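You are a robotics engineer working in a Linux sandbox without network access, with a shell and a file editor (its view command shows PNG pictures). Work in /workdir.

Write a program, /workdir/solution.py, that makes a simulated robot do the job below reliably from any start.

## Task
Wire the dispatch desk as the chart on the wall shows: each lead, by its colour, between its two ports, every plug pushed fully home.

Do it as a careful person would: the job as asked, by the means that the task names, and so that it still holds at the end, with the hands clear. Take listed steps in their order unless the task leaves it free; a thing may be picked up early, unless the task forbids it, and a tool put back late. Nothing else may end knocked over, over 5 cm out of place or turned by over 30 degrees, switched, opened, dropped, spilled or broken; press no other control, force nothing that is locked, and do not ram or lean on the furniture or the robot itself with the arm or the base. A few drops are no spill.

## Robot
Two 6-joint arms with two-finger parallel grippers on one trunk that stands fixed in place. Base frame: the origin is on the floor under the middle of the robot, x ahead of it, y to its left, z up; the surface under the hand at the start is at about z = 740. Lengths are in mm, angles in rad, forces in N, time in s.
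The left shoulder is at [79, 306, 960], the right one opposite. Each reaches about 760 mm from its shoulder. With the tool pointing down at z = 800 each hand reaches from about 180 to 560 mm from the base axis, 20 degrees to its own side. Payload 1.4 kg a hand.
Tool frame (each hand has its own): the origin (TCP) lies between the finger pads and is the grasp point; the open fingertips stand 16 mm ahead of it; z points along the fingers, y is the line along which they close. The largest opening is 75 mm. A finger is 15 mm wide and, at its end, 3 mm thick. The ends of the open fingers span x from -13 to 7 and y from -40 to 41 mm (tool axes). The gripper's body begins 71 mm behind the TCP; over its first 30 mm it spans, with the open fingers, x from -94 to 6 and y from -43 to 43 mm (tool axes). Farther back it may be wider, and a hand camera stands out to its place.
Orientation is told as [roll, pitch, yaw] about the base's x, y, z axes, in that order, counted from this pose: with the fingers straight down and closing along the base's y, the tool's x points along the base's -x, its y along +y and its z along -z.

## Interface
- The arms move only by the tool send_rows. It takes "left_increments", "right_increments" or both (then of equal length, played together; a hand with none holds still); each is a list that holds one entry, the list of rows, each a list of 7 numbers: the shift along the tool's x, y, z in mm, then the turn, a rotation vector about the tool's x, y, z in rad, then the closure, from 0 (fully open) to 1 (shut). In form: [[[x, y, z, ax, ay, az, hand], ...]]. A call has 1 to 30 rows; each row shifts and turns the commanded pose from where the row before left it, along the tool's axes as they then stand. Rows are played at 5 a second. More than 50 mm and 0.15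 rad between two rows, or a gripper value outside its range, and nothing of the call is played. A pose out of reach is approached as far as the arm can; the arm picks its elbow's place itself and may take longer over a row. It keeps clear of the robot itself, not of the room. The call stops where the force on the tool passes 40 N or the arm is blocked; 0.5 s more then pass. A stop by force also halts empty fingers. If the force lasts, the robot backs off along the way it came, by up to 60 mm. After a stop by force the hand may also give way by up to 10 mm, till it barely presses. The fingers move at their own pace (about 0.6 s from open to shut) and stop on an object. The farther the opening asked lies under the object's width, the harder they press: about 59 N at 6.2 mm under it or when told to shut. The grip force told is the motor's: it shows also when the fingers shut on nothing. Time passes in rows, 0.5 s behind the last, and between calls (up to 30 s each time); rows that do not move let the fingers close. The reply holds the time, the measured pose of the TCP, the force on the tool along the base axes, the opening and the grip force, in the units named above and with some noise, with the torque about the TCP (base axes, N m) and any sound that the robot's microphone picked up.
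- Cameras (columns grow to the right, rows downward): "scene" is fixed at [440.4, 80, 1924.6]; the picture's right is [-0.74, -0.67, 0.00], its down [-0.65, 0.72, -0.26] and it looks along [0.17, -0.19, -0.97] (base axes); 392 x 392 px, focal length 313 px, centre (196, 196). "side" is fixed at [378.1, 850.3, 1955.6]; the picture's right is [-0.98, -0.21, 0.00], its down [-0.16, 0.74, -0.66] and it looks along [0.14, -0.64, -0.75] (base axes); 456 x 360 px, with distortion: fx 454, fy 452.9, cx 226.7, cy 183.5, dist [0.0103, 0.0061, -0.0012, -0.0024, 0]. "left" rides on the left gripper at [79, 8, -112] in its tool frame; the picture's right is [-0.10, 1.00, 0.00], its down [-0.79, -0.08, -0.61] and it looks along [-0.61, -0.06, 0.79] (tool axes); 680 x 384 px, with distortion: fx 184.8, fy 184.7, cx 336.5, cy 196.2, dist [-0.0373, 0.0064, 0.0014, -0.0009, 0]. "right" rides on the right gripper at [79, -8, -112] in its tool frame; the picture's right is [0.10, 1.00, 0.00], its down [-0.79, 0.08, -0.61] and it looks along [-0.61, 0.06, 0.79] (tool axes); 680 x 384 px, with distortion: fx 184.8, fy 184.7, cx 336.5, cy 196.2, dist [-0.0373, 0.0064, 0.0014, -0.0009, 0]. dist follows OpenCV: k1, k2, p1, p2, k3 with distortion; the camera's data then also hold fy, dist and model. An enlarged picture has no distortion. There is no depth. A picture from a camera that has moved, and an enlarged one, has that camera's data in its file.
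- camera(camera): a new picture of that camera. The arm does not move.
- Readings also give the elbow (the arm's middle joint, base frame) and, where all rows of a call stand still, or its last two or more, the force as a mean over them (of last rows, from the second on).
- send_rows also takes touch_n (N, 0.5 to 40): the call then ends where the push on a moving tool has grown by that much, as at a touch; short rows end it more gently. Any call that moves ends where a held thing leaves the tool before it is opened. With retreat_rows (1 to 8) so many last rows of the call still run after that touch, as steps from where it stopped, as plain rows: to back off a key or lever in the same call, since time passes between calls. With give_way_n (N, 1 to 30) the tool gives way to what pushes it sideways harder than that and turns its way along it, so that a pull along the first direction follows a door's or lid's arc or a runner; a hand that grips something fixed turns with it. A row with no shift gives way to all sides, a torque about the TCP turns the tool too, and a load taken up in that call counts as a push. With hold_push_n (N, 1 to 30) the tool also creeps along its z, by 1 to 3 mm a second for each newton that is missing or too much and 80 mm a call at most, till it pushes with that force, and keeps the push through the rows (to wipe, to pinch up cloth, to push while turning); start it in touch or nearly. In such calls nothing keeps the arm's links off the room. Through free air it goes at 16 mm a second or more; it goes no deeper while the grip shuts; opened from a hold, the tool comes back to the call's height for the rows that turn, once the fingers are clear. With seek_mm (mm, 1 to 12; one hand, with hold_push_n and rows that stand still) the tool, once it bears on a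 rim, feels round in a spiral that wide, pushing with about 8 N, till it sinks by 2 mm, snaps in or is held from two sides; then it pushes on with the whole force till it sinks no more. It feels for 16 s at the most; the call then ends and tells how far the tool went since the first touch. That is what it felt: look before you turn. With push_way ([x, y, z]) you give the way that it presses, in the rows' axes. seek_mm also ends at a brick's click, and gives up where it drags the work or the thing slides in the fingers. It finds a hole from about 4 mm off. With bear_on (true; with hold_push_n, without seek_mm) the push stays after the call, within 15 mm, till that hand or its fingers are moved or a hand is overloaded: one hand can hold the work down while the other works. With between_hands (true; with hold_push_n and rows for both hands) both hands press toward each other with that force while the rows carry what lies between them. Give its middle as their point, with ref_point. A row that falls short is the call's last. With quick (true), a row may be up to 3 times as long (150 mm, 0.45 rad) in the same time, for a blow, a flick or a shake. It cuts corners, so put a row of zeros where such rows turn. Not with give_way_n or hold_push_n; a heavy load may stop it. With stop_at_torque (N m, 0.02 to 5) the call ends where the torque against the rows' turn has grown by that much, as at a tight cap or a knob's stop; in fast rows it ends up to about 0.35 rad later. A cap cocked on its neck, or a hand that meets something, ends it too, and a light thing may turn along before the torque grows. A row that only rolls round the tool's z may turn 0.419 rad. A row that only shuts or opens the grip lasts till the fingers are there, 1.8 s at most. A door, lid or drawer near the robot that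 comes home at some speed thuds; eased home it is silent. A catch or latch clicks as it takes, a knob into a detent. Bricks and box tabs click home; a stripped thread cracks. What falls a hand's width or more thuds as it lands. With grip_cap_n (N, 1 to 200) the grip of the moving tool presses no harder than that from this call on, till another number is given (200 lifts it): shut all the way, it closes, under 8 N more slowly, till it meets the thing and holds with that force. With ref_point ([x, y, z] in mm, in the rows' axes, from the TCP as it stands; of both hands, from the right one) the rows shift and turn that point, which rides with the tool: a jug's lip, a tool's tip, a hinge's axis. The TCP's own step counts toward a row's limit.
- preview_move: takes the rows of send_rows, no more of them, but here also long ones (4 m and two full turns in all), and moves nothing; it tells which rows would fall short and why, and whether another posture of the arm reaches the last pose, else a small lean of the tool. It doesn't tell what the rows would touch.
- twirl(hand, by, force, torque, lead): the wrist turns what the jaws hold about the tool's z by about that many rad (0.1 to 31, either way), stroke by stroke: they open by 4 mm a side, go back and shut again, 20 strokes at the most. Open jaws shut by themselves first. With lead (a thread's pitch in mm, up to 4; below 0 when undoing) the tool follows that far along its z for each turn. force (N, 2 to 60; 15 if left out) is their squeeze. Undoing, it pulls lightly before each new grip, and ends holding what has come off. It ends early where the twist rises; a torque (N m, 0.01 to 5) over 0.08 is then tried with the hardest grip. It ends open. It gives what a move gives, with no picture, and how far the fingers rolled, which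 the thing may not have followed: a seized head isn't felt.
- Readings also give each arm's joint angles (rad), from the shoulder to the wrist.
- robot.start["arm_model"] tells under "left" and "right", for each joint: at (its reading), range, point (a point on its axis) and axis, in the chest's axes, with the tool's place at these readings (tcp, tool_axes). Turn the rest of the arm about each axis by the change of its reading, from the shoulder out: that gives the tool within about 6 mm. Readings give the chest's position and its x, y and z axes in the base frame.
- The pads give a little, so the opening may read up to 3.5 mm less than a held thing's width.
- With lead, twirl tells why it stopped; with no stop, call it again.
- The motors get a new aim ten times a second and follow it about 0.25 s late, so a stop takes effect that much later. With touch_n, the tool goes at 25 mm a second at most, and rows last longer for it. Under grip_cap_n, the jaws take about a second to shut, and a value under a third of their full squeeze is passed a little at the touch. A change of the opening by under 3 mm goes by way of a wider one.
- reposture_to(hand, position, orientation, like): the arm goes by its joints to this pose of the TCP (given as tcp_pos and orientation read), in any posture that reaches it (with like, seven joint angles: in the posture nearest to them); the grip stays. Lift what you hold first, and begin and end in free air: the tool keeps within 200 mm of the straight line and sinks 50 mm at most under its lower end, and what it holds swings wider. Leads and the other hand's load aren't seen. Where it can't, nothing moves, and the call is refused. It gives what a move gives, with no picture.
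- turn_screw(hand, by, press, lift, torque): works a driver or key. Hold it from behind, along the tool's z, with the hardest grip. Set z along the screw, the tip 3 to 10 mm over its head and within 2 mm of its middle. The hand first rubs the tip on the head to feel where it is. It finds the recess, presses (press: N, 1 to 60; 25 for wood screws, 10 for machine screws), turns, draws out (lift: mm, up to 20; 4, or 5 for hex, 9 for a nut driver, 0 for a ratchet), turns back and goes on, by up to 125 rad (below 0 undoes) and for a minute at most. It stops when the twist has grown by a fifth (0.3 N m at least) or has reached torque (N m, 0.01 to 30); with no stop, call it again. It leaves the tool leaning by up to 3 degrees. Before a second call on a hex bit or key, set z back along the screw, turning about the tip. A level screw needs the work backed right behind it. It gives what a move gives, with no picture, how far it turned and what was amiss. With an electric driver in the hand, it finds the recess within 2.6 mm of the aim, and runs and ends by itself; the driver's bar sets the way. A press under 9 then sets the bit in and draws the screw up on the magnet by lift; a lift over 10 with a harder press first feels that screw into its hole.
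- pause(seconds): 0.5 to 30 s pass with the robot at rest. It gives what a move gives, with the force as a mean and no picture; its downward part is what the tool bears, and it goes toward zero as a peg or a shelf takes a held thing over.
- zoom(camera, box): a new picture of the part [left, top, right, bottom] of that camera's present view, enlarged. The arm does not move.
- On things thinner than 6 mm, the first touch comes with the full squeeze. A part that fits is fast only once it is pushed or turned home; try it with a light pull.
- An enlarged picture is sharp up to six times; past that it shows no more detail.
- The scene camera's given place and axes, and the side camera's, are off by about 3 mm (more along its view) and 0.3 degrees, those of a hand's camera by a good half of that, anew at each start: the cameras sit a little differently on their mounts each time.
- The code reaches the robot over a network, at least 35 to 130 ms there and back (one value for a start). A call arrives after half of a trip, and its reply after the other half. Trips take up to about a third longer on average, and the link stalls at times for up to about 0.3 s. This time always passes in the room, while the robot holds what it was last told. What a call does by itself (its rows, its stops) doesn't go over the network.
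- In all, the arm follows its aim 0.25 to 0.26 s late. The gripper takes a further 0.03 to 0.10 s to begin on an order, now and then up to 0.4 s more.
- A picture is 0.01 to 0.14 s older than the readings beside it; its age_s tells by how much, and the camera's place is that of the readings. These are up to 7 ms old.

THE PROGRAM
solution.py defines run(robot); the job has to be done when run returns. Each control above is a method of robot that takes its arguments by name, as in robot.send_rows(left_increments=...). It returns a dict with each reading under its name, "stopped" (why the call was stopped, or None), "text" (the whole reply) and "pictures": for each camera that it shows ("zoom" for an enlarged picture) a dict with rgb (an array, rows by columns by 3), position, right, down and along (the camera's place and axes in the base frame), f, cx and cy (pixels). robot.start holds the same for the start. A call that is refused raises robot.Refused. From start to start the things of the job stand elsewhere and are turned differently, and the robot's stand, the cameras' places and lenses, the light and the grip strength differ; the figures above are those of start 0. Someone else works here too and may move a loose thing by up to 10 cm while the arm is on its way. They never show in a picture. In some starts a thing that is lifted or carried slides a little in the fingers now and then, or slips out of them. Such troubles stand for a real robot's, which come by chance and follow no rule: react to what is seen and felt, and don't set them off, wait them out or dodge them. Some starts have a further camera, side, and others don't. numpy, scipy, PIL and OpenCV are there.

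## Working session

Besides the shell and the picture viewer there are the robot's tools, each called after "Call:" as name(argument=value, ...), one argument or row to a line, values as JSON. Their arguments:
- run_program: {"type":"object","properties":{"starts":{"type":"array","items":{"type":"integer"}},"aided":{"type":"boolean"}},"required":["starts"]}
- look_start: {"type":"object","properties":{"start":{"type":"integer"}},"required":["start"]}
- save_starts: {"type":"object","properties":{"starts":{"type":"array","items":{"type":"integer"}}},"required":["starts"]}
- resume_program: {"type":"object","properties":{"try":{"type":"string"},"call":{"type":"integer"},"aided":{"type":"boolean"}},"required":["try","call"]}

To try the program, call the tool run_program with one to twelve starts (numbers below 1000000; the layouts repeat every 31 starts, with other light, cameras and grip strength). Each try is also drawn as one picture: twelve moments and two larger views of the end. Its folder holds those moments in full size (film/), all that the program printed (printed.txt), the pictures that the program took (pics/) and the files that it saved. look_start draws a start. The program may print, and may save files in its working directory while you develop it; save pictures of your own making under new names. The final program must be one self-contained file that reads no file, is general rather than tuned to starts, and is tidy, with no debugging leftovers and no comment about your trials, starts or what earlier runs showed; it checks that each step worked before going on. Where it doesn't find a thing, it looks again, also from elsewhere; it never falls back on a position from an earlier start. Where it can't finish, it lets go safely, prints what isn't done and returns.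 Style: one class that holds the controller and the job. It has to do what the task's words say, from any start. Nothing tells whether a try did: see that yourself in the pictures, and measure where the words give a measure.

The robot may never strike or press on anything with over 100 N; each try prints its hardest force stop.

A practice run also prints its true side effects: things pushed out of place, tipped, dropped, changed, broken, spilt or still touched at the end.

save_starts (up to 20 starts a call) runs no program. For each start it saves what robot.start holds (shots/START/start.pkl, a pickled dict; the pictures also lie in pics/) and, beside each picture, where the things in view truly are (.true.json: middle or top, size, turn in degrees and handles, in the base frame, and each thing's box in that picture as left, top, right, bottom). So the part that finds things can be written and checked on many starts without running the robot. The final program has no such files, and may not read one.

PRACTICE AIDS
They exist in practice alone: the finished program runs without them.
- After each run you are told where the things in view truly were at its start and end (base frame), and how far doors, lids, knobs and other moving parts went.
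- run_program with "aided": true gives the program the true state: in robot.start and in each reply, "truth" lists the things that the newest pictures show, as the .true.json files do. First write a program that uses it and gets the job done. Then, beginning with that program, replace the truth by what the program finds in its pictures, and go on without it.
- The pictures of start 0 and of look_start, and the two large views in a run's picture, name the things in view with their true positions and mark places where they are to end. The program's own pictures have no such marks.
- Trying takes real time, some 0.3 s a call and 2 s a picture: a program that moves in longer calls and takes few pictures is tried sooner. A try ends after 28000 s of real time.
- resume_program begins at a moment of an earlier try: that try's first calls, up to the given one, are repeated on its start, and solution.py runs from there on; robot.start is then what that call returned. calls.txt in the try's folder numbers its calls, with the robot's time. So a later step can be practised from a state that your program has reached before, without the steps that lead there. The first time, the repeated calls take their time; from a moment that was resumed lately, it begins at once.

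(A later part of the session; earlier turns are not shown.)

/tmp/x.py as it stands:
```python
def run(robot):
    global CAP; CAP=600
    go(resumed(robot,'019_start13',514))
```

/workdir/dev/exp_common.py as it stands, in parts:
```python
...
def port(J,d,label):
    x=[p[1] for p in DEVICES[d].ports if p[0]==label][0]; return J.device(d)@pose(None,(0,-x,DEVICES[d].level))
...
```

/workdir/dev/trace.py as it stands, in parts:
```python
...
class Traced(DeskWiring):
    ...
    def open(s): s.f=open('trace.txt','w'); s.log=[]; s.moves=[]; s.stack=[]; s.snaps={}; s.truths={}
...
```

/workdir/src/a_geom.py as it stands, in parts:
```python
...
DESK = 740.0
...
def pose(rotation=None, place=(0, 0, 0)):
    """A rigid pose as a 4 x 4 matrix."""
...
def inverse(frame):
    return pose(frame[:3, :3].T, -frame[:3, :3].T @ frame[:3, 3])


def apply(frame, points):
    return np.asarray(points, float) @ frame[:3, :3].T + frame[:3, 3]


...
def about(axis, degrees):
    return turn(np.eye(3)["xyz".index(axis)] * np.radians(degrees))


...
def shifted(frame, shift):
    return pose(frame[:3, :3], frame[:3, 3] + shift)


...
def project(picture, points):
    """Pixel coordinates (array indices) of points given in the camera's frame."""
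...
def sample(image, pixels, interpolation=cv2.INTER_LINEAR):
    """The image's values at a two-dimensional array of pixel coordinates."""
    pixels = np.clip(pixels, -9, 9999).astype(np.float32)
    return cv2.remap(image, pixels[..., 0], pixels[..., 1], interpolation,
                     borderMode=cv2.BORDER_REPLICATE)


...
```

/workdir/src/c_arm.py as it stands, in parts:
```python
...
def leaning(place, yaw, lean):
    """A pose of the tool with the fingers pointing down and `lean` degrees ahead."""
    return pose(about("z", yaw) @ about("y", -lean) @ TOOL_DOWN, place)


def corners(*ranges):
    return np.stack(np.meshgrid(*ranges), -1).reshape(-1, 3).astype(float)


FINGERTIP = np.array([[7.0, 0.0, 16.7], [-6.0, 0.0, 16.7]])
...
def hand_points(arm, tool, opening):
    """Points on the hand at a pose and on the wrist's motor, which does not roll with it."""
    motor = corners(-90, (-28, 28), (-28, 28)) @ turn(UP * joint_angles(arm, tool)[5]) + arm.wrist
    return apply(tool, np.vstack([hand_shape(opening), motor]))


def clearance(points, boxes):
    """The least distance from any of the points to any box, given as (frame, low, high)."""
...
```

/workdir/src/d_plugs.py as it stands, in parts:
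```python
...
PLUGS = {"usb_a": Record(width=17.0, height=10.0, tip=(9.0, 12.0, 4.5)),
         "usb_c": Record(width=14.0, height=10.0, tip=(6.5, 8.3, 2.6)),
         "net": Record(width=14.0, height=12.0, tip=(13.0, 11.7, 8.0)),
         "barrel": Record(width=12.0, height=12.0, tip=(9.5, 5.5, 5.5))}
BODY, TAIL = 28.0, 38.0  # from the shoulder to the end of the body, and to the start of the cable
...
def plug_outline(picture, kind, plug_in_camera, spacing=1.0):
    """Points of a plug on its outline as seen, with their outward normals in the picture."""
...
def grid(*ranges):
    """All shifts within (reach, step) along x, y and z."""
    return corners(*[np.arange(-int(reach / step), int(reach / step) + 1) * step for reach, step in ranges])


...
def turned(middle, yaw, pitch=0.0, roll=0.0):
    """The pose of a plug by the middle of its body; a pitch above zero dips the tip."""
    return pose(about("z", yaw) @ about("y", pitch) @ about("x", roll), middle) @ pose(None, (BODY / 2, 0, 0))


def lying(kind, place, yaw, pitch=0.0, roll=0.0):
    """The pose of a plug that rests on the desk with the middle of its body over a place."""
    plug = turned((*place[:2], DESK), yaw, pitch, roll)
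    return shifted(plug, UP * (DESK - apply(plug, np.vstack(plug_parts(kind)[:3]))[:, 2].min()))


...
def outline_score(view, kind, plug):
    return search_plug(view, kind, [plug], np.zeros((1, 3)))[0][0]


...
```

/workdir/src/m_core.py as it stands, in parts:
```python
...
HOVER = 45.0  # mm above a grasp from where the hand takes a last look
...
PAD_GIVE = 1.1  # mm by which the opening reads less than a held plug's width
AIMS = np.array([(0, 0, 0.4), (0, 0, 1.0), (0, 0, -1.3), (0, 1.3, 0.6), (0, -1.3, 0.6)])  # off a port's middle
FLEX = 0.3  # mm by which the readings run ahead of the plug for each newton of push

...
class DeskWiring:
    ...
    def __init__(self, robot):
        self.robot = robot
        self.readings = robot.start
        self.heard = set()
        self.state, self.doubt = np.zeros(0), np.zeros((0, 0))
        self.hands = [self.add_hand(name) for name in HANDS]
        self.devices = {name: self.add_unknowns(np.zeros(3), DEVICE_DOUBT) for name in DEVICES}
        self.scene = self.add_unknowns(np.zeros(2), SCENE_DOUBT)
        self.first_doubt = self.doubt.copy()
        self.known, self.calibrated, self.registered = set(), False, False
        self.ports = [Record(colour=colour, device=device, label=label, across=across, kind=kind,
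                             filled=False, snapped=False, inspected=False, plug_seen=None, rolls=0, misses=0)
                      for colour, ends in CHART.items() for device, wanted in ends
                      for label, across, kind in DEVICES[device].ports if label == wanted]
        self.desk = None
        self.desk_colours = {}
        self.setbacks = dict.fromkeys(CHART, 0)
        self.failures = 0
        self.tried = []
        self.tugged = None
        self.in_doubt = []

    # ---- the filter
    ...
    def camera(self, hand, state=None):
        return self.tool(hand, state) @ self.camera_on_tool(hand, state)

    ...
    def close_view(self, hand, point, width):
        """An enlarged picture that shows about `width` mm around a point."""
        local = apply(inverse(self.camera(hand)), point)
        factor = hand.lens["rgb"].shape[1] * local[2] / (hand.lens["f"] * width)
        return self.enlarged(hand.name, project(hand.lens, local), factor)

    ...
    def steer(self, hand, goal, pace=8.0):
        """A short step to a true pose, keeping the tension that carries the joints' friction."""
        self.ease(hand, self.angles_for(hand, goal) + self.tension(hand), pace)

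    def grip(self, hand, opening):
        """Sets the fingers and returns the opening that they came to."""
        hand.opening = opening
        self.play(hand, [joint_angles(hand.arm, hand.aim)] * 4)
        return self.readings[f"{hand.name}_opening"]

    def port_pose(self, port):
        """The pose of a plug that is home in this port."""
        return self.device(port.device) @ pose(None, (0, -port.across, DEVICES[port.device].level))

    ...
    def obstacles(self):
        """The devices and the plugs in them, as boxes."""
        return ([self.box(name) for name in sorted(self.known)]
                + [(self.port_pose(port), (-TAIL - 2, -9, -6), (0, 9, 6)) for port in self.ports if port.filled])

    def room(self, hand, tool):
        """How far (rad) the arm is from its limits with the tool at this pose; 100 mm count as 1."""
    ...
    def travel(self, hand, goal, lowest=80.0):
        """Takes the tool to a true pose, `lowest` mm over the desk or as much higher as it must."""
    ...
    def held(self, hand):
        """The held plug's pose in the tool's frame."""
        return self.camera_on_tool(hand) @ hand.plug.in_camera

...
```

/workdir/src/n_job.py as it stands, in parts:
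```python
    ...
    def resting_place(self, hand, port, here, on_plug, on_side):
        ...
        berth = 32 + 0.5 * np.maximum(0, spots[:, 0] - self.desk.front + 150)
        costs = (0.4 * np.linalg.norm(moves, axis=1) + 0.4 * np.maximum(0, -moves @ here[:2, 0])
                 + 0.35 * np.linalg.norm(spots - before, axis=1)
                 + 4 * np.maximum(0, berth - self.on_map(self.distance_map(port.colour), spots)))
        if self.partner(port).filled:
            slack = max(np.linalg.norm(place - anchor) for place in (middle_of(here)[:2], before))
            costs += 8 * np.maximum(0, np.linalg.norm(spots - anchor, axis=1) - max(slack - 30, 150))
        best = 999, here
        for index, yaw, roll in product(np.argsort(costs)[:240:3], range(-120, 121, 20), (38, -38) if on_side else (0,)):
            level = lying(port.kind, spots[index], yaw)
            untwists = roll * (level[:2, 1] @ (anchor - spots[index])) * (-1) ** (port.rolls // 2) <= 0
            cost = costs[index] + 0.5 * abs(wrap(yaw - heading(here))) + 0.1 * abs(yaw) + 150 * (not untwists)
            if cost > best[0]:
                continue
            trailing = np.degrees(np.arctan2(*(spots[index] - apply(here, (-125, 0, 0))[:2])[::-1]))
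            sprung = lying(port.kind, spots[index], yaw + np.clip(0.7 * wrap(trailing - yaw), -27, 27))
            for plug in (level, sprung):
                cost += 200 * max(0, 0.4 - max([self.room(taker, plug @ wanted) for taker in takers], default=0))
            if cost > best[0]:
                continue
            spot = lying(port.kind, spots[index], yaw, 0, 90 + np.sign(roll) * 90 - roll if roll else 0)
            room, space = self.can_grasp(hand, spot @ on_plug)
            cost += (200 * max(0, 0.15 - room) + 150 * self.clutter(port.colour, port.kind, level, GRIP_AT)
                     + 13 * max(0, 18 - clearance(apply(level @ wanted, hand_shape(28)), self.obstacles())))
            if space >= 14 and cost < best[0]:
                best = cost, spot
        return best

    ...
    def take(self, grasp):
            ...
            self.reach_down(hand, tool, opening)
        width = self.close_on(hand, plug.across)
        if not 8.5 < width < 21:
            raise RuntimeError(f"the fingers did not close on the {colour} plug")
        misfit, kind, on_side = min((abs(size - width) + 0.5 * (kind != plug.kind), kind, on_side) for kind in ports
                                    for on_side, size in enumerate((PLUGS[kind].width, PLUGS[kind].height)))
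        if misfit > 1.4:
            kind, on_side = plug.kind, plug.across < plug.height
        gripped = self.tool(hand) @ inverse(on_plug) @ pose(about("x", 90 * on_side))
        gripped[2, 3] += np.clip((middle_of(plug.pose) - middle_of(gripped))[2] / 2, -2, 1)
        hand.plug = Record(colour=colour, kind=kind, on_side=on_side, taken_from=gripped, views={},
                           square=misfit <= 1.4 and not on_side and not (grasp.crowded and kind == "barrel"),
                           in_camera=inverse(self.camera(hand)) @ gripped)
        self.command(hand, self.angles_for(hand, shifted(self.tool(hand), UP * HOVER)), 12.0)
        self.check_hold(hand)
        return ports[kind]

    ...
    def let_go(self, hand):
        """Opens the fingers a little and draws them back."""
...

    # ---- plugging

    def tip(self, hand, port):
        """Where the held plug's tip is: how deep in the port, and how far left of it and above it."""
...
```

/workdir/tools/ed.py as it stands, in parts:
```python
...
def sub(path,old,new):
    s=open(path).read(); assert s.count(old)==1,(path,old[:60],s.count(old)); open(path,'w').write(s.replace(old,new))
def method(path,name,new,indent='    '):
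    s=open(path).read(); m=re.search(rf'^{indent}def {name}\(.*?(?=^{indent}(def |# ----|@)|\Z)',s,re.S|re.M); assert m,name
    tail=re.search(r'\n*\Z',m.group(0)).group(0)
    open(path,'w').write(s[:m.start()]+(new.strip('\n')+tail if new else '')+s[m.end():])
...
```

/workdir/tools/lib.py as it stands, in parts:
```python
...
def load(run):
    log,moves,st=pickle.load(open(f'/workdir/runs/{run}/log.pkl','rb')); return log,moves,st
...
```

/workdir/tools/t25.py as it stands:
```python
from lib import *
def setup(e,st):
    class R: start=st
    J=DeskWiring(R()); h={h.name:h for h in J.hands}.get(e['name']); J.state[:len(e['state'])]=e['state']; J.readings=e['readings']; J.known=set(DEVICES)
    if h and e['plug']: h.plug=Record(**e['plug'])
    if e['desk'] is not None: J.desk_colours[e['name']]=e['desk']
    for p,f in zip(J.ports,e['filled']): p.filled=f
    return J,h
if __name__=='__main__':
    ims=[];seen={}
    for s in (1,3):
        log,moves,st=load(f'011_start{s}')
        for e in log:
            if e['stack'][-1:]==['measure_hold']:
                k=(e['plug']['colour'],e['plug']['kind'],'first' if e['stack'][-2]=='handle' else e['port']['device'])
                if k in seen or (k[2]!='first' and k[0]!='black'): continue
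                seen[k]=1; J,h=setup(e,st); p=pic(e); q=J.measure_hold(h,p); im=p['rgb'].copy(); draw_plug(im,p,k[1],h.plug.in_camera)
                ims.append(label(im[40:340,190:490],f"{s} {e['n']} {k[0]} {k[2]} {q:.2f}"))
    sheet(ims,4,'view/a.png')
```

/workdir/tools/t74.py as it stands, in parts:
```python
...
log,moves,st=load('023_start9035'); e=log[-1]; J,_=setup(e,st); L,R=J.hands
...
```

```bash
cd /workdir && cat src/d_plugs.py; cat dev/trace.py; cat dev/x.py; cat tools/ed.py
```

```text
# -------------------------------------------------------------------------------------- the plugs
# A plug's frame lies in the middle of its shoulder, with x pointing out through its metal tip.

PLUGS = {"usb_a": Record(width=17.0, height=10.0, tip=(9.0, 12.0, 4.5)),
         "usb_c": Record(width=14.0, height=10.0, tip=(6.5, 8.3, 2.6)),
         "net": Record(width=14.0, height=12.0, tip=(13.0, 11.7, 8.0)),
         "barrel": Record(width=12.0, height=12.0, tip=(9.5, 5.5, 5.5))}
BODY, TAIL = 28.0, 38.0  # from the shoulder to the end of the body, and to the start of the cable
MAP_LEVEL = DESK + 5.5
DESK_COLOUR = np.array([0.93, 0.855, 0.735], np.float32)  # with a white plug as 1


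def ramp(values, zero, one):
    return np.clip((values - zero) / (one - zero), 0, 1)


def desk_colour(rgb):
    """The colour of the bare desk in a picture that shows much of it."""
    pixels = rgb[::3, ::3].reshape(-1, 3).astype(np.float32) + 1
    tints = np.log(pixels[:, ::2] / pixels[:, 1:2])
    likely = pixels[:, 1] > 0.6 * np.percentile(pixels[:, 1], 85)
    middle = np.log(DESK_COLOUR[::2] / DESK_COLOUR[1]) - (0.0, 0.05)
    for radius in (0.25, 0.12, 0.08, 0.06):
        near = likely & (np.linalg.norm(tints - middle, axis=1) < radius)
        if near.sum() < 50:
            return None
        middle = np.median(tints[near], axis=0)
    return np.median(pixels[near], axis=0)


def likeness(balanced, colour):
    """How much each pixel looks like a lead of this colour, from 0 to 1."""
    red, green, blue = np.moveaxis(balanced, -1, 0)
    if colour == "red":
        return ramp((red - np.maximum(green, blue)) / (red + 0.08), 0.3, 0.5)
    if colour == "green":
        return ramp((green - np.maximum(red, blue)) / (green + 0.08), 0.08, 0.28)
    if colour == "yellow":
        return (ramp((green - blue) / (green + 0.08), 0.33, 0.53)
                * ramp(red / (green + 0.01), 0.8, 1.0) * ramp(green / (red + 0.01), 0.5, 0.65))
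    if colour == "white":
        return (ramp(np.abs(red - blue + 0.01) / (red + 0.05), 0.16, 0.08) * ramp(green, 0.35, 0.55)
                * ramp(np.abs(2 * green - red - blue) / (green + 0.05), 0.3, 0.2))
    return ramp(balanced.max(-1), 0.5, 0.26)


@lru_cache(maxsize=None)
def plug_parts(kind):
    """Points whose convex hulls are a plug's body, its strain relief, its tip and its cable's start."""
    def section(x, width, height, round_):
        angles = np.linspace(0, 2 * np.pi, 40, endpoint=False)
        outline = (np.column_stack([np.cos(angles), np.sin(angles)]) * (width / 2, height / 2)
                   if round_ else box_outline(0, 0, width, height))
        return np.column_stack([np.full(len(outline), x), outline])

    plug, round_, edge = PLUGS[kind], kind == "barrel", 1.2
    body = []
    for angle in np.radians([0, 30, 60, 90]):
        along, inset = edge * (1 - np.cos(angle)), 2 * edge * (1 - np.sin(angle))
        body += [section(x, plug.width - inset, plug.height - inset, round_)
                 for x in (-along, along - BODY)]
    if not round_:
        ball = np.array([turn(UP * yaw) @ (np.cos(pitch), 0, np.sin(pitch))
                         for yaw in np.radians(range(0, 360, 30))
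                         for pitch in np.radians(range(-90, 91, 30))])
        corners = np.vstack([section(x, plug.width - 2 * edge, plug.height - 2 * edge, False)
                             for x in (-edge, edge - BODY)])
        body = [corner + edge * ball for corner in corners]
    return (np.vstack(body),
            np.vstack([section(-BODY, 7.6, 7.6, True), section(-TAIL, 5.6, 5.6, True)]),
            np.vstack([section(x, *plug.tip[1:], round_) for x in (0, plug.tip[0] - 1)]),
            np.vstack([section(-TAIL, 4.5, 4.5, True), section(-TAIL - 14, 8, 8, True)]))


def plug_outline(picture, kind, plug_in_camera, spacing=1.0):
    """Points of a plug on its outline as seen, with their outward normals in the picture."""
    parts = plug_parts(kind)
    flats = [project(picture, apply(plug_in_camera, part)).astype(np.float32) for part in parts]
    hulls = [cv2.convexHull(pixels, returnPoints=False)[:, 0] for pixels in flats]
    scale = picture["f"] / max(plug_in_camera[2, 3], 30.0)
    hiding = (0, 1, 3) if inverse(plug_in_camera)[0, 3] < 0 else (0, 1, 2, 3)
    places, normals = [], []
    for index in (0, 1):
        ring = np.r_[hulls[index], hulls[index][0]]
        sides = np.diff(flats[index][ring], axis=0)
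        lengths = np.linalg.norm(sides, axis=1) + 1e-6
        run = np.r_[0, np.cumsum(lengths)]
        at = np.arange(0, run[-1], max(spacing * scale, run[-1] / 200))
        side = np.searchsorted(run, at, "right") - 1
        points = np.column_stack([np.interp(at, run, values) for values in parts[index][ring].T])
        free = [all(cv2.pointPolygonTest(flats[other][hulls[other]], tuple(pixel), True) < -0.2 * scale
                    for other in hiding if other != index)
                for pixel in project(picture, apply(plug_in_camera, points))]
        places.append(points[free])
        normals.append((sides[side, ::-1] * (1, -1) / lengths[side, None])[free])
    return np.vstack(places), np.vstack(normals), scale


def prepared(picture, camera, colour, desk):
    """What the plug finders need of a picture, for one colour."""
    balanced = blur(picture["rgb"].astype(np.float32), 0.6) * (DESK_COLOUR / desk)
    return Record(picture=picture, camera=camera, balanced=balanced, like=likeness(balanced, colour))


def seen_at(view, image, points):
    """One of a view's images at a two-dimensional array of points; zero where they are out of sight."""
    local = apply(inverse(view.camera), points)
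    pixels = project(view.picture, local)
    values = sample(image, pixels)
    values[~in_picture(view.picture, pixels) | (local[..., 2] < 40)] = 0
    return values


def grid(*ranges):
    """All shifts within (reach, step) along x, y and z."""
    return corners(*[np.arange(-int(reach / step), int(reach / step) + 1) * step for reach, step in ranges])


def search_plug(view, kind, guesses, shifts, count=1):
    """Tries each guess of a plug's pose with all shifts; returns the best as (score, pose).

    The score tells how much more the colour shows within the outline than around it.
    """
    results = []
    for guess in guesses:
        local = inverse(view.camera) @ guess
        places, normals, scale = plug_outline(view.picture, kind, local, 2.0)
        pixels = project(view.picture, apply(local, places) + (shifts @ view.camera[:3, :3])[:, None])
        scores = np.mean([sample(view.like, pixels - step * normals)
                          - sample(view.like, pixels + step * normals)
                          for step in (max(0.7 * scale, 1.2), max(1.8 * scale, 2.0))], axis=(0, 2))
        results.append((scores.max(), shifted(guess, shifts[scores.argmax()])))
    return sorted(results, key=lambda result: -result[0])[:count]


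def outline_edges(view, kind, plug, reach):
    """Finds the edges within `reach` mm of a plug's outline."""
    local = inverse(view.camera) @ plug
    places, normals, scale = plug_outline(view.picture, kind, local)
    pixels = project(view.picture, apply(local, places))
    step = max(0.5, 0.08 * scale)
    gap, span = int(round(max(1.5, 0.45 * scale) / step)), int(max(2.0, reach * scale) / step)
    across = np.arange(-span - gap, span + gap + 1) * step
    lines = [pixels[:, None] + across[:, None] * normals[:, None]
             + part * scale * (normals[:, ::-1] * (1, -1))[:, None] for part in (-0.3, 0, 0.3)]
    shades = np.mean([sample(view.balanced, line) for line in lines], axis=0)
    likes = np.mean([sample(view.like, line) for line in lines], axis=0)
    dim, light = np.sqrt(shades + 0.02) * 1.5, shades ** 2
    strength, slope = (np.linalg.norm(ndimage.gaussian_filter1d(values, 1.3, axis=1, order=1), axis=2)[:, gap:-gap]
                       for values in (dim, light))
    border = likes[:, :-2 * gap] * (1.25 - likes[:, 2 * gap:])
    rows, best = np.arange(len(places)), (strength * border)[:, 1:-1].argmax(1) + 1
    for _ in range(3):
        best = np.clip(best + np.argmax([slope[rows, best + k] for k in (-1, 0, 1)], axis=0) - 1,
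                       1, 2 * span - 1)
    offset = best - span + np.clip(peak_offset(*[slope[rows, best + k] for k in (-1, 0, 1)]), -1, 1)
    contrast = np.linalg.norm(dim[rows, best] - dim[rows, best + 2 * gap], axis=1) + 1e-6
    doubt = np.hypot(0.3, 0.08 * scale) * (1 + 0.05 / contrast) / np.sqrt(border[rows, best] + 1e-3)
    wanted = in_picture(view.picture, pixels, 3)
    good = wanted & (border[rows, best] > 0.14) & (contrast > 0.05)
    return Record(places=places[good], normals=normals[good], doubt=doubt[good], wanted=places[wanted],
                  pixels=(pixels + normals * (offset * step)[:, None])[good])


def fit_plug(view, kind, prior, deviations):
    """Fits a plug's pose to its edges; `deviations` bound it around `prior`, in the plug's axes.

    A colour may seem to swell or shrink the plug a little. The fit's quality is the share of
    the outline that lies on edges, the front end counting more.
    """
    def placed(x):
        return prior @ middle @ pose(turn(x[3:6]), x[:3]) @ inverse(middle)

    def misfit(x):
        seen = project(view.picture, apply(inverse(view.camera) @ placed(x), edges.places))
        return (((seen - edges.pixels) * edges.normals).sum(1) + x[6]) / edges.doubt

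    middle, twist, deviations = pose(None, (-BODY / 2, 0, 0)), np.zeros(7), np.r_[deviations, 0.6]
    for reach in (2.0, 1.2, 0.7):
        edges = outline_edges(view, kind, placed(twist), reach)
        if len(edges.places) < 12:
            return Record(kind=kind, pose=prior, quality=0.0)
        twist = solve(lambda x: np.r_[misfit(x), x / deviations], twist, deviations / 500, 5, len(edges.places))[0]
    agreed = edges.places[np.abs(misfit(twist)) < 2.5]
    front = (agreed[:, 0] > -2).sum() / max((edges.wanted[:, 0] > -2).sum(), 3)
    return Record(kind=kind, pose=placed(twist),
                  quality=0.75 * len(agreed) / len(edges.wanted) + 0.25 * front
                  - 0.004 * np.sum((twist / deviations) ** 2))


def turned(middle, yaw, pitch=0.0, roll=0.0):
    """The pose of a plug by the middle of its body; a pitch above zero dips the tip."""
    return pose(about("z", yaw) @ about("y", pitch) @ about("x", roll), middle) @ pose(None, (BODY / 2, 0, 0))


def lying(kind, place, yaw, pitch=0.0, roll=0.0):
    """The pose of a plug that rests on the desk with the middle of its body over a place."""
    plug = turned((*place[:2], DESK), yaw, pitch, roll)
    return shifted(plug, UP * (DESK - apply(plug, np.vstack(plug_parts(kind)[:3]))[:, 2].min()))


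def middle_of(plug):
    return apply(plug, (-BODY / 2, 0, 0))


def attitude(plug):
    """A plug's yaw, pitch and roll in degrees; both ways up count as the same."""
    yaw, pitch, roll = Rotation.from_matrix(plug[:3, :3]).as_euler("ZYX", degrees=True)
    return yaw, pitch, wrap(2 * roll) / 2


def desk_points(low, high):
    """A millimetre grid at the height of a lying plug's middle, indexed by x and y."""
    x, y = np.meshgrid(np.arange(low[0], high[0]), np.arange(low[1], high[1]), indexing="ij")
    return np.stack([x, y, np.full(x.shape, MAP_LEVEL)], -1)


def cast(camera, points):
    """The desk points that lie behind these points, as a camera sees them."""
    rays = points - camera[:3, 3]
    return camera[:3, 3] + rays * (MAP_LEVEL - camera[2, 3]) / rays[:, 2:]


def outline_score(view, kind, plug):
    return search_plug(view, kind, [plug], np.zeros((1, 3)))[0][0]


def fit_lying(view, kind, guesses, shifts, count=3):
    """The best fit of a lying plug near some guesses; its merit is 1 where all of it shows."""
    rays = np.array([[(-TAIL - run * np.cos(bend), run * np.sin(bend), -1) for run in (3, 7, 11, 15)]
                     for bend in np.linspace(-0.5, 0.5, 9)])
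    best = Record(kind=kind, pose=guesses[0], merit=0.0)
    for score, guess in search_plug(view, kind, guesses, shifts, count):
        if score > 0.25:
            fit = fit_plug(view, kind, guess, spread([6, 6, 2], [6, 3, 10]))
            level = turned(middle_of(fit.pose), *attitude(fit.pose)[:2])
            fit.merit = (0.45 * outline_score(view, kind, fit.pose) + 0.35 * fit.quality
                         + 0.2 * seen_at(view, view.like, apply(level, rays)).mean(1).max())
            best = max(best, fit, key=lambda each: each.merit)
    return best


def fit_tilted(view, level_fit):
    """The better of a level fit and the best fit of that plug tipped or rolled."""
    if not 0 < level_fit.merit < 0.96:
        return level_fit
    kind, middle = level_fit.kind, middle_of(level_fit.pose)
    rolls = (0,) if kind == "barrel" else (0, 22, -22, 45, -45, 68, -68, 90)
    guesses = [lying(kind, middle, heading(level_fit.pose) + yaw, pitch, roll)
               for yaw, pitch, roll in product((-6, 0, 6), (-8, 0, 9, 18), rolls)]
    fit = fit_lying(view, kind, guesses, grid((14, 1.0), (14, 1.0), (0, 1)), 6)
    return fit if fit.merit > level_fit.merit + 0.04 + 0.005 * abs(attitude(fit.pose)[1]) else level_fit


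def find_lying(view, kind, points, allowed):
    """The plugs of a view's colour that lie on the allowed part of a grid of desk points."""
    thick = blur(seen_at(view, view.like, points) * allowed, 3.5)
    blobs = blur(thick, 2) - blur(thick, 12)
    peaks = np.argwhere((blobs == ndimage.maximum_filter(blobs, 17)) & (blobs > 0.2) & (thick > 0.52))
    fits = [fit_lying(view, kind, [lying(kind, points[tuple(peak)], yaw) for yaw in range(0, 360, 12)],
                      grid((10, 1.25), (10, 1.25), (0, 1)))
            for peak in sorted(peaks, key=lambda at: -blobs[tuple(at)])[:6]]
    return [fit for fit in fits if fit.merit > 0.58]


@lru_cache(maxsize=None)
def body_rim(kind):
    """Points round the section of a plug's body, with their outward normals."""
    plug = PLUGS[kind]
    radius = plug.width / 2 if kind == "barrel" else 1.2
    angles = np.linspace(0, 2 * np.pi, 64, endpoint=False)
    ways = np.column_stack([0 * angles, np.cos(angles) * plug.width, np.sin(angles) * plug.height]) / 2
    ways /= np.maximum(np.abs(np.cos(angles)), np.abs(np.sin(angles)))[:, None]
    reach = np.array([0, plug.width / 2 - radius, plug.height / 2 - radius])
    core = np.clip(ways, -reach, reach)
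    normals = (ways - core) / np.linalg.norm(ways - core, axis=1, keepdims=True)
    return core + radius * normals, normals


def rim_scores(view, plug, places, normals, shifts):
    """For each shift of a plug, in its own axes, how well these rim points lie on edges of its colour."""
    def beside(image, way):
        return [seen_at(view, image, apply(plug, places + side * way + shifts[:, None])) for side in (-1, 1)]

    across, along = (np.linalg.norm(np.subtract(*beside(view.shades, 0.3 * way)), axis=2)
                     for way in (normals, np.cross(normals, (1, 0, 0))))
    inside, outside = beside(view.like, 0.7 * normals)
    return np.mean((across - along) / (across + along + 0.15) * (0.6 + 0.4 * inside) + 0.4 * (inside - outside), 1)


def rear_scores(view, kind, face, shifts):
    places, normals = body_rim(kind)
    beside_cable = np.abs(places[:, 1]) > 3
    return rim_scores(view, face, places[beside_cable], normals[beside_cable], shifts)


def rear_faces(view, kind, prior):
    """The likeliest poses of a held plug's rear face, at different heights, each with its score."""
    shifts, rolls = grid((6, 3), (1.5, 0.3), (9, 0.3)), np.array([0] if kind == "barrel" else [0, 6, -6, 12, -12])
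    faces = [prior @ pose(about("x", roll), (0.8 - BODY, 0, 0)) for roll in rolls]
    scores = (np.array([rear_scores(view, kind, face, shifts) for face in faces])
              - np.linalg.norm(shifts[:, :2] / (50, 20), axis=1) - np.abs(rolls[:, None]) / 150)
    found = []
    for _ in range(4):
        face, shift = np.unravel_index(scores.argmax(), scores.shape)
        found.append((scores.max(), faces[face] @ pose(None, shifts[shift])))
        scores[:, np.abs(shifts[:, 2] - shifts[shift, 2]) < 1.7] = -1
    return found


def fit_held(view, earlier, kind, prior):
    """Finds a plug between the fingers: its place by its rear face, its pitch by its front edge.

    The top mirrors what lies ahead, so its edge is also sought in earlier views of the same hold.
    """
    def front_scores(each):
        return (rim_scores(each, ahead, places[top], normals[top], shifts)
                - 0.3 * seen_at(each, each.like, apply(ahead, beyond)).mean(1))

    (places, normals), size, length = body_rim(kind), PLUGS[kind], BODY - 1.6
    view.shades = np.log(blur(view.balanced, view.picture["f"] / 1000) + 0.05)
    top = (normals[:, 2] > 0.7) & (np.abs(places[:, 1]) < size.width / 2 - 1.8)
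    shifts, faces, fits = grid((0, 1), (0.6, 0.3), (13, 0.15)), rear_faces(view, kind, prior), []
    beyond = corners(0, range(-3, 4), np.arange(1, 6) + size.height / 2) + shifts[:, None]
    view.rear_score = faces[0][0]
    for rear, face in faces:
        eye, ahead = apply(inverse(face), view.camera[:3, 3]), face @ pose(None, (length, 0, 0))
        top_shown = shifts[:, 2] - length * (eye[2] - size.height / 2) / eye[0]
        alike = [each for each in earlier
                 if rear_scores(each, kind, face, grid((0, 1), (0.3, 0.3), (0.3, 0.3))).max() > 0.8 * each.rear_score]
        front = np.mean([front_scores(each) for each in [view] + alike], axis=0)
        front = np.where(top_shown < 2.2, np.minimum(front, 0.3), front) - (top_shown < -1)
        slid = (inverse(prior) @ face)[2, 3] + shifts[:, 2] / 3
        scores = front + rear - np.linalg.norm(shifts / (1, 10, 45), axis=1) - np.abs(slid) / 25
        _, left, up = shifts[scores.argmax()] / length
        fits.append(Record(pose=face @ pose(turn((0, -up, left))) @ pose(None, (BODY - 0.8, 0, 0)), score=scores.max()))
    return max(fits, key=lambda fit: fit.score)


def find_fingertip(view, tip):
    """How well a fingertip stands out, and how far from its place it is seen, in a view in the tool's frame."""
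    backs, mirror = np.arange(1.5, 13, 1.5)[:, None], (1, np.sign(tip[1]), 1)
    places = np.vstack([(0, 1.3, 0) + backs * (0, 0.165, -1), (0, -1.5, 0) + backs * (-1, 0, -0.1),
                        corners(0, np.linspace(-0.6, 0.8, 6), 0)])
    normals = np.repeat([(0, 1, 0), (0, -1, 0), (1, 0, 0.3)], (8, 8, 6), axis=0)
    shifts, shade = grid((7, 0.2), (6, 0.2), (0, 1)), np.log(view.balanced.max(-1) + 0.05)
    scores = np.mean([np.tanh(np.subtract(*(seen_at(view, shade, tip + (places + way * normals) * mirror + shifts[:, None])
                                            for way in (step, -step)))) for step in (0.35, 0.9)], axis=(0, 2))
    return scores.max(), shifts[scores.argmax()]


def find_cable(like, points):
    """Places along the thin lines in a map of one colour, with the lines' directions in degrees."""
    xx, xy, yy = (ndimage.gaussian_filter(like, 2.5, order) for order in ((2, 0), (1, 1), (0, 2)))
    ridge = np.hypot(xx - yy, 2 * xy) - xx - yy
    on = (ridge > 0.08) & (ridge > 0.93 * ndimage.maximum_filter(ridge, 5)) & (blur(like, 4) < 0.57)
    return points[on], np.degrees(np.arctan2(2 * xy, xx - yy)[on] / 2)


def same_plug(one, other):
    along, across = np.abs(about("z", -heading(one)) @ (middle_of(other) - middle_of(one)))[:2]
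    return along < 24 and across < 9


def grasp_on(height, yaw, lean, at):
    """The tool's pose on a plug: fingertips level with its underside, `at` mm behind the shoulder."""
    tool = leaning((0, 0, 0), yaw, lean)
    tips = apply(tool, FINGERTIP)
    touch = np.average(tips, axis=0, weights=np.exp(-tips[:, 2] / 5))
    return shifted(tool, (-at - touch[0], 0, -height / 2 - tips[:, 2].min()))


import pickle, time, traceback, copy
np.set_printoptions(precision=1,suppress=True,linewidth=200)
CAP=1800
def extra(st): return [l for l in st['text'].split('\n') if not l.startswith(('left_','right_','t:','chest','left joints','right joints','stops so far'))]
def show(T): return np.r_[T[:3,3],np.degrees(turn_vector(T[:3,:3]))]
class Enough(BaseException): pass
class Proxy:
    def __init__(s,r,start=None,n=0): s.r=r; s.start=start or r.start; s.Refused=r.Refused; s.n=n; s.truth=r.start.get('truth'); s.t0=r.start['t']; s.dead=False
    def __getattr__(s,k):
        def call(**kw):
            if s.dead: raise Enough()
            s.n+=1; out=getattr(s.r,k)(**kw); s.truth=out.get('truth',s.truth); s.dead=out.get('t',0)>s.t0+CAP
            return out
        return call
class Traced(DeskWiring):
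    def __init__(s,robot):
        super().__init__(Proxy(robot)); s.open()
    def open(s): s.f=open('trace.txt','w'); s.log=[]; s.moves=[]; s.stack=[]; s.snaps={}; s.truths={}
    def snap(s): s.snaps[s.robot.n]=copy.deepcopy({k:v for k,v in vars(s).items() if k not in('robot','f','log','moves','stack','snaps','truths','desk','readings')})
    def say(s,*a): print(f"[{s.robot.n} {s.readings['t']:.0f}]"+' '*len(s.stack),*a,file=s.f,flush=True)
    def true_plug(s,h,colour=None,dev=None):
        colour=colour or h.plug.colour
        T=[t for t in s.robot.truth or [] if t['name']==colour+' plug']
        if not T: return ''
        t=min(T,key=lambda t:np.linalg.norm(t['centre']-s.tool(h)[:3,3]))
        return f"TRUE {t['centre']} yaw {wrap(t['yaw']+90)} tilt {t['tilt']} "+' '.join(f"dev {d['centre'][:2]} {wrap(d['yaw']+90)}" for d in s.robot.truth if d['name'].split()[-1]==dev and 'yaw' in d)
    def enlarged(s,name,pixel,factor):
        p=super().enlarged(name,pixel,factor); h={h.name:h for h in s.hands}.get(name)
        s.log.append(dict(n=s.robot.n,name=name,stack=list(s.stack),picture={k:v for k,v in p.items() if k!='rgb'},png=cv2.imencode('.png',p['rgb'])[1].tobytes(),truth=s.robot.truth,state=s.state.copy(),doubt=np.float32(s.doubt),
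            camera=s.camera(h) if h else None,tool=s.tool(h) if h else None,plug={**vars(h.plug),'views':{}} if h and h.plug else None,readings={k:v for k,v in s.readings.items() if k not in('pictures','truth','arm_model')},desk=s.desk_colours.get(name),
            port=dict(vars(s.port)) if getattr(s,'port',None) else None,guess=getattr(s,'guess',None),filled=[p.filled for p in s.ports]))
        return p
    def play(s,h,postures):
        ok=super().play(h,postures); e=extra(s.readings)
        s.moves.append((s.robot.n,h.name,list(s.stack),joint_angles(h.arm,h.aim),s.read_angles(h),s.readings[h.name+'_wrist_force'],len(postures),s.readings[h.name+'_opening'])); s.truths[s.robot.n]=s.robot.truth
        if e: s.say('!',e)
        return ok
def hook(name,before=None,after=None):
    if not hasattr(DeskWiring,name): return
    def f(s,*a,**k):
        if name=='step': s.snap()
        if before: s.say(name,*before(s,*a))
        s.stack.append(name); t=time.process_time()
        try: r=getattr(DeskWiring,name)(s,*a,**k)
        except Exception as e:
            if not getattr(e,'said',0): s.say('SETBACK',e); e.said=1
            raise
        finally: s.stack.pop()
        if after: s.say(name,'->',*after(s,r,*a),f'cpu {time.process_time()-t:.1f}' if time.process_time()-t>1 else '')
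        return r
    setattr(Traced,name,f)
def _h(s,g):
    s.port=p=g.port; s.guess=g.plug; return (p.colour,p.device,g.way,g.gap,'CROWDED'*int(g.crowded),round(g.cost),middle_of(g.plug)[:2].round(),round(heading(g.plug)))
def _i(s,p): s.port=p; return (p.colour,p.device)
brief=lambda r:','.join(f"({f.kind} {middle_of(f.pose)[0]:.0f} {middle_of(f.pose)[1]:.0f} {heading(f.pose):.0f} m{f.merit:.2f})" for f in r)
force=lambda s,h:s.readings[h.name+'_wrist_force']
heldtip=lambda s,h: show(leaning((0,0,0),0,LEAN)@s.held(h))
hook('handle',_h)
hook('tug',lambda s,c,e:(c,e))
hook('tug_goal',None,lambda s,r,h,t,sp,*a:(h.name,sp,r[:3,3]))
hook('inspect',_i,lambda s,r,p:(p.filled,))
hook("discover",None,lambda s,r,*a:(r,))
hook("look_at_fingers",None,lambda s,r,h:(h.fingers_seen,s.state[h.mount][:3]))
hook("track",None,lambda s,r,*a:(r,))
hook('find_devices',None,lambda s,r:[s.state[p].round(1) for n,p in s.devices.items()])
hook('survey',None,lambda s,r:(s.state[s.scene],s.desk.edge,round(s.desk.front)))
hook('register',lambda s:[s.state[p].round(1) for n,p in s.devices.items()],lambda s,r:[s.state[p].round(1) for n,p in s.devices.items()])
hook('search_from_above',None,lambda s,r,c:(c,brief(r),))
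hook('search_by_hand',None,lambda s,r,c:(c,brief(r),))
hook('next_grasp',None,lambda s,r,p:(len(p),))
hook('look_at_lying',None,lambda s,r,h,c,*a:(r.kind,round(r.merit,2),apply(r.pose,((PLUGS[r.kind].tip[0]-38)/2,0,0)),np.round(attitude(r.pose)),s.true_plug(h,c)))
hook('grip',None,lambda s,r,h,o:(round(o,1),r,'z',round(apply(s.tool(h),FINGERTIP)[:,2].min()-DESK,1),force(s,h)))
hook('measure_hold',None,lambda s,r,h,*a:(round(r,2),heldtip(s,h)))
hook('look_at_port',None,lambda s,r,h,p,*a:(bool(r),s.tip(h,p) if h.plug else '',s.state[s.devices[p.device]],s.true_plug(h,p.colour,p.device)))
hook('aim',None,lambda s,r,h,p,o:(o,s.tip(h,p),force(s,h),s.true_plug(h)))
hook('feed',None,lambda s,r,h,p,o:(s.tip(h,p),force(s,h),s.true_plug(h,None,p.device)))
hook('press',None,lambda s,r,h,p,F,*a:(f'F {F:.1f}',s.tip(h,p),show(inverse(s.port_pose(p))@s.tool(h)@s.held(h))[3:],force(s,h),s.true_plug(h,None,p.device)))
hook('push_home',None,lambda s,r,*a:(r,))
hook('back_out',None,lambda s,r,*a:(r,))
hook('resting_place',None,lambda s,r,h,*a:(middle_of(r[1]).round(),np.round(attitude(r[1])),h.name[0],round(r[0])))
for n in ('advance','grip_in_port','seat','step','take','bring','lay_down','let_go','travel','steer'): hook(n)
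hook('descend',None,lambda s,r,*a:(round(r,1),))
def go(J):
    try: J.run()
    except Enough: print('time cap')
    except Exception: J.say(traceback.format_exc()); print(traceback.format_exc()[-400:])
    finally:
        pickle.dump((J.log,J.moves,dict(J.robot.start)),open('log.pkl','wb')); pickle.dump(J.snaps,open('snaps.pkl','wb')); pickle.dump(J.truths,open('truths.pkl','wb'))
def resumed(robot,run,n):
    J=Traced.__new__(Traced); vars(J).update(pickle.load(open(f'/workdir/runs/{run}/snaps.pkl','rb'))[n])
    J.robot=Proxy(robot,pickle.load(open(f'/workdir/runs/{run}/log.pkl','rb'))[2],n); J.readings=robot.start; J.desk=None; J.open(); vars(J).setdefault('tugged',None); [vars(h).setdefault('wary',False) for h in J.hands]
    return J
def run(robot): go(Traced(robot))
def resumed_mid(robot,run,n):
    S=pickle.load(open(f'/workdir/runs/{run}/snaps.pkl','rb')); J=resumed(robot,run,max(k for k in S if k<=n)); J.robot.n=n
    log,moves,_=pickle.load(open(f'/workdir/runs/{run}/log.pkl','rb')); e=[e for e in log if e['n']<=n][-1]; m=[m for m in moves if m[0]<=n][-1]
    h=J.hands[m[1]=='right']; J.state=e['state']; J.doubt=np.float64(e['doubt']); J.doubt+=np.diag(np.diag(J.doubt))*1e-4; h.aim=arm_chain(h.arm,m[3])[0]; h.parked=False
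    if e['plug']: h.plug=Record(**e['plug']); h.opening=0.0
    J.port=[p for p in J.ports if (p.colour,p.device)==(e['port']['colour'],e['port']['device'])][0]
    return J,h,J.port
def run(robot):
    J=resumed(robot,'023_start9035',238); L,R=J.hands
    def prev(h,T):
        rows=[];cur=h.aim
        for G in T:
            s=inverse(cur)@G; rows.append([*map(float,s[:3,3]),*map(float,turn_vector(s[:3,:3])),0.8]); cur=G
        J.say(J.robot.preview_move(**{f'{h.name}_increments':[rows]})['text'][:900])
    def grab():
        J.survey(); g=J.next_grasp(J.assign('yellow',J.search_from_above('yellow'))); J.port=g.port; J.take(g); return g.hand,inverse(J.held(g.hand))
    def put(h,on,place,yaw,roll):
        T=lying('net',place,yaw,0,roll)@on; J.travel(h,shifted(T,UP*20),0); J.descend(h,T); J.let_go(h)
    def job():
        J.tried=[]
        R.opening=L.opening=15.0
        J.travel(R,leaning((380,0,900),90,40)); P=J.read_tool(R)[:3,3]; J.travel(L,leaning((380,120,900),-90,40))
        prev(L,[leaning(P+(0,d,0),-90,40) for d in range(90,-1,-10)])
        prev(L,[leaning(P+(0,d,-15),-90,65) for d in range(90,-1,-10)])
        prev(L,[leaning(P+(0,d,-15),-90,65)@pose(about('z',90)) for d in range(90,-1,-10)])
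        h,on=grab()
        J.travel(h,turned((330,20,DESK+100),50,0,90+85)@on); J.robot.camera(camera='scene'); J.robot.pause(seconds=30); J.robot.pause(seconds=30)
        put(h,on,(320,37),60,142)
        h,on=grab()
        for k in range(2):
            J.travel(h,turned((330,20,DESK+100),50,0,90+85)@on)
            J.travel(h,turned((400,-20,DESK+100),10,0,90+85)@on)
        put(h,on,(320,37),60,142)
        h,on=grab()
    J.run=job; go(J)
import re
def sub(path,old,new):
    s=open(path).read(); assert s.count(old)==1,(path,old[:60],s.count(old)); open(path,'w').write(s.replace(old,new))
def method(path,name,new,indent='    '):
    s=open(path).read(); m=re.search(rf'^{indent}def {name}\(.*?(?=^{indent}(def |# ----|@)|\Z)',s,re.S|re.M); assert m,name
    tail=re.search(r'\n*\Z',m.group(0)).group(0)
    open(path,'w').write(s[:m.start()]+(new.strip('\n')+tail if new else '')+s[m.end():])
M,N,D='src/m_core.py','src/n_job.py','src/d_plugs.py'
```

```bash
cd /workdir && cp -r src old/src025 && cat > /tmp/e1.py <<'EOF'
exec(open('tools/ed.py').read())
# --- outline scores as a function of their own
method(D,'search_plug','''
def outline_scores(view, kind, plug, shifts):
    """For each shift of a plug, how much more its colour shows within its outline than around it."""
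    local = inverse(view.camera) @ plug
    places, normals, scale = plug_outline(view.picture, kind, local, 2.0)
    pixels = project(view.picture, apply(local, places) + (shifts @ view.camera[:3, :3])[:, None])
    return np.mean([sample(view.like, pixels - step * normals) - sample(view.like, pixels + step * normals)
                    for step in (max(0.7 * scale, 1.2), max(1.8 * scale, 2.0))], axis=(0, 2))


def search_plug(view, kind, guesses, shifts, count=1):
    """Tries each guess of a plug's pose with all shifts; returns the best as (score, pose)."""
    results = []
    for guess in guesses:
        scores = outline_scores(view, kind, guess, shifts)
        results.append((scores.max(), shifted(guess, shifts[scores.argmax()])))
    return sorted(results, key=lambda result: -result[0])[:count]
''','')
method(D,'outline_score','','')
sub(D,"0.45 * outline_score(view, kind, fit.pose) + 0.35","0.45 * outline_scores(view, kind, fit.pose, np.zeros((1, 3)))[0] + 0.35")
# --- parking one hand
method(M,'park','''
    def park(self, *hands):
        """Takes some hands, or both, out of the view from above."""
        for hand in hands or self.hands:
            if not hand.parked:
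                self.travel(hand, leaning((235, 470 * hand.side, 1000), 40 * hand.side, 0))
                hand.parked = True

    def other(self, hand):
        return next(each for each in self.hands if each is not hand)
''')
sub(M,"inspected=False, plug_seen=None, rolls=0, misses=0)","inspected=False, plug_seen=None, rolls=0, misses=0)")
sub(M,"        self.in_doubt = []\n","        self.in_doubt, self.to_tighten = [], []\n")
sub(M,'FLEX = 0.3 ','NOSE_GRIP = 5.0  # mm of a plug\'s body that the other hand grips to turn it\nFLEX = 0.3 ')
# --- the hold is kept as that of a plug that lies flat
sub(N,'''gripped = self.tool(hand) @ inverse(on_plug) @ pose(about("x", 90 * on_side))''','''gripped = self.tool(hand) @ inverse(on_plug)''')
sub(N,'square=misfit <= 1.4 and not on_side and not (grasp','square=misfit <= 1.4 and not (grasp')
sub(N,'''            spot = lying(port.kind, spots[index], yaw, 0, 90 + np.sign(roll) * 90 - roll if roll else 0)
''','''            spot = lying(port.kind, spots[index], yaw, 0, 90 + roll) @ pose(about("x", -90)) if roll else level
''')
sub(N,"(38, -38) if on_side","(52, -52) if on_side")
sub(N,'''    # ---- plugging

''','''    # ---- turning a plug that lay on its side

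    def meeting_place(self, hand, port):
        """Where to offer the held plug to the other hand, and two grips on its nose a quarter turn apart."""
        def fits(each, tool):
            shape = hand_points(each.arm, tool, 40)
            return (self.room(each, tool) > 0.1 and clearance(shape, self.obstacles()) > 22
                    and shape[:, 2].min() > DESK + 45)

        partner = self.partner(port)
        root = apply(self.port_pose(partner) if partner.filled else hand.plug.taken_from, (-TAIL - 70, 0, 0))
        plugs = [turned(place, -yaw * hand.side, pitch) for yaw, pitch in product((70, 90, 110), (-15, -30))
                 for place in corners(range(280, 421, 20), range(-300, 301, 25), (DESK + 110, DESK + 135))]
        distances = [np.linalg.norm(apply(plug, (-TAIL - 50, 0, 0)) - root) for plug in plugs]
        for index in np.argsort(distances):
            if (distances[index] < 125 or not partner.filled) and fits(hand, plugs[index] @ inverse(self.held(hand))):
                nose = plugs[index] @ leaning((FINGERTIP[0, 2] - NOSE_GRIP, 0, 0), 180, 90)
                for roll in range(0, 360, 90):
                    grips = [nose @ pose(about("z", roll + quarter)) for quarter in (0, 90)]
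                    if all(fits(self.other(hand), tool @ pose(None, (0, 0, -back)))
                           for tool, back in product(grips, (0, HOVER))):
                        return plugs[index], grips[::(-1) ** port.rolls]
        raise RuntimeError(f"the hands cannot meet to turn the {port.colour} plug")

    def find_offered(self, hand, grips):
        """How far from its reckoned pose the other hand sees the held plug, from before both of its grips."""
        helper, shifts, scores = self.other(hand), grid((15, 1), (15, 1), (15, 1)), []
        plug = self.tool(hand) @ self.held(hand) @ pose(about("x", 90))
        for tool in grips:
            self.travel(helper, tool @ pose(None, (0, 0, -HOVER)))
            view = self.view(helper.name, self.close_view(helper, plug[:3, 3], 130), self.camera(helper), hand.plug.colour)
            scores.append(outline_scores(view, hand.plug.kind, plug, shifts))
        best = np.sum(scores, axis=0).argmax()
        if min(each[best] for each in scores) < 0.15:
            raise RuntimeError(f"the {helper.name} hand does not see the {hand.plug.colour} plug")
        return plug[:3, 3] + shifts[best]

    def turn_flat(self, hand, port):
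        """The other hand takes the held plug by its nose, gives it a quarter turn and hands it back."""
        helper, size = self.other(hand), PLUGS[port.kind]
        plug, grips = self.meeting_place(hand, port)
        port.rolls += 1
        self.travel(hand, plug @ inverse(self.held(hand)))
        helper.opening, helper.wary = 40.0, False
        try:
            shift = self.find_offered(hand, grips) - plug[:3, 3]
            for deeper in (-20, -8, 0, 0, 2, 4):
                last, first = (shifted(tool, shift) @ pose(None, (0, 0, deeper)) for tool in grips)
                self.steer(helper, first)
                if deeper >= 0 and self.grip(helper, 0.0) + PAD_GIVE > across - 1:
                    break
        finally:
            self.let_go(helper)
            self.park(helper)

    # ---- plugging

''')
EOF
python /tmp/e1.py; cat tools/t74.py; python - <<'EOF'
import pickle,numpy as np
s=pickle.load(open('/workdir/runs/023_start9035/log.pkl','rb'))[2]
print(s['arm_model']['left']['range'])
EOF
```

```text
from t25 import *
np.set_printoptions(precision=0,suppress=True,linewidth=200)
log,moves,st=load('023_start9035'); e=log[-1]; J,_=setup(e,st); L,R=J.hands
on=grasp_on(14,0,40,19)
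for y in (-250,-150,-50,50,150):
  for z in (70,110):
    out=[]
    for yaw in (30,50,70,90,110):
        best=(-9,)
        for x,pitch,roll,psi in product((300,340,380),(0,-15,-30,-45),(0,),(0,90,180,270)):
            P=turned((x,y,DESK+z),yaw,pitch,roll); T=P@on
            H=[P@leaning((d,0,0),180,90)@pose(about('z',psi+k)) for d,k in ((57,0),(12,0),(12,90))]
            room=min([J.room(R,T)]+[J.room(L,t) for t in H])
            if room>max(best[0],0):
                pts=np.vstack([hand_points(L.arm,t,30) for t in H]+[hand_points(R.arm,T,30)])
                if pts[:,2].min()>DESK+30 and clearance(pts,J.obstacles())>15: best=(round(float(room),2),x,pitch,psi)
        if best[0]>0: out.append((yaw,*best))
    print(y,z,out)
[[-2.58309, 3.01942], [-1.53589, 2.05949], [0.0, 0.0], [0.03491, 3.05433], [-1.53589, 1.53589], [0.03491, 3.10669], [-2.05949, 2.05949]]
```

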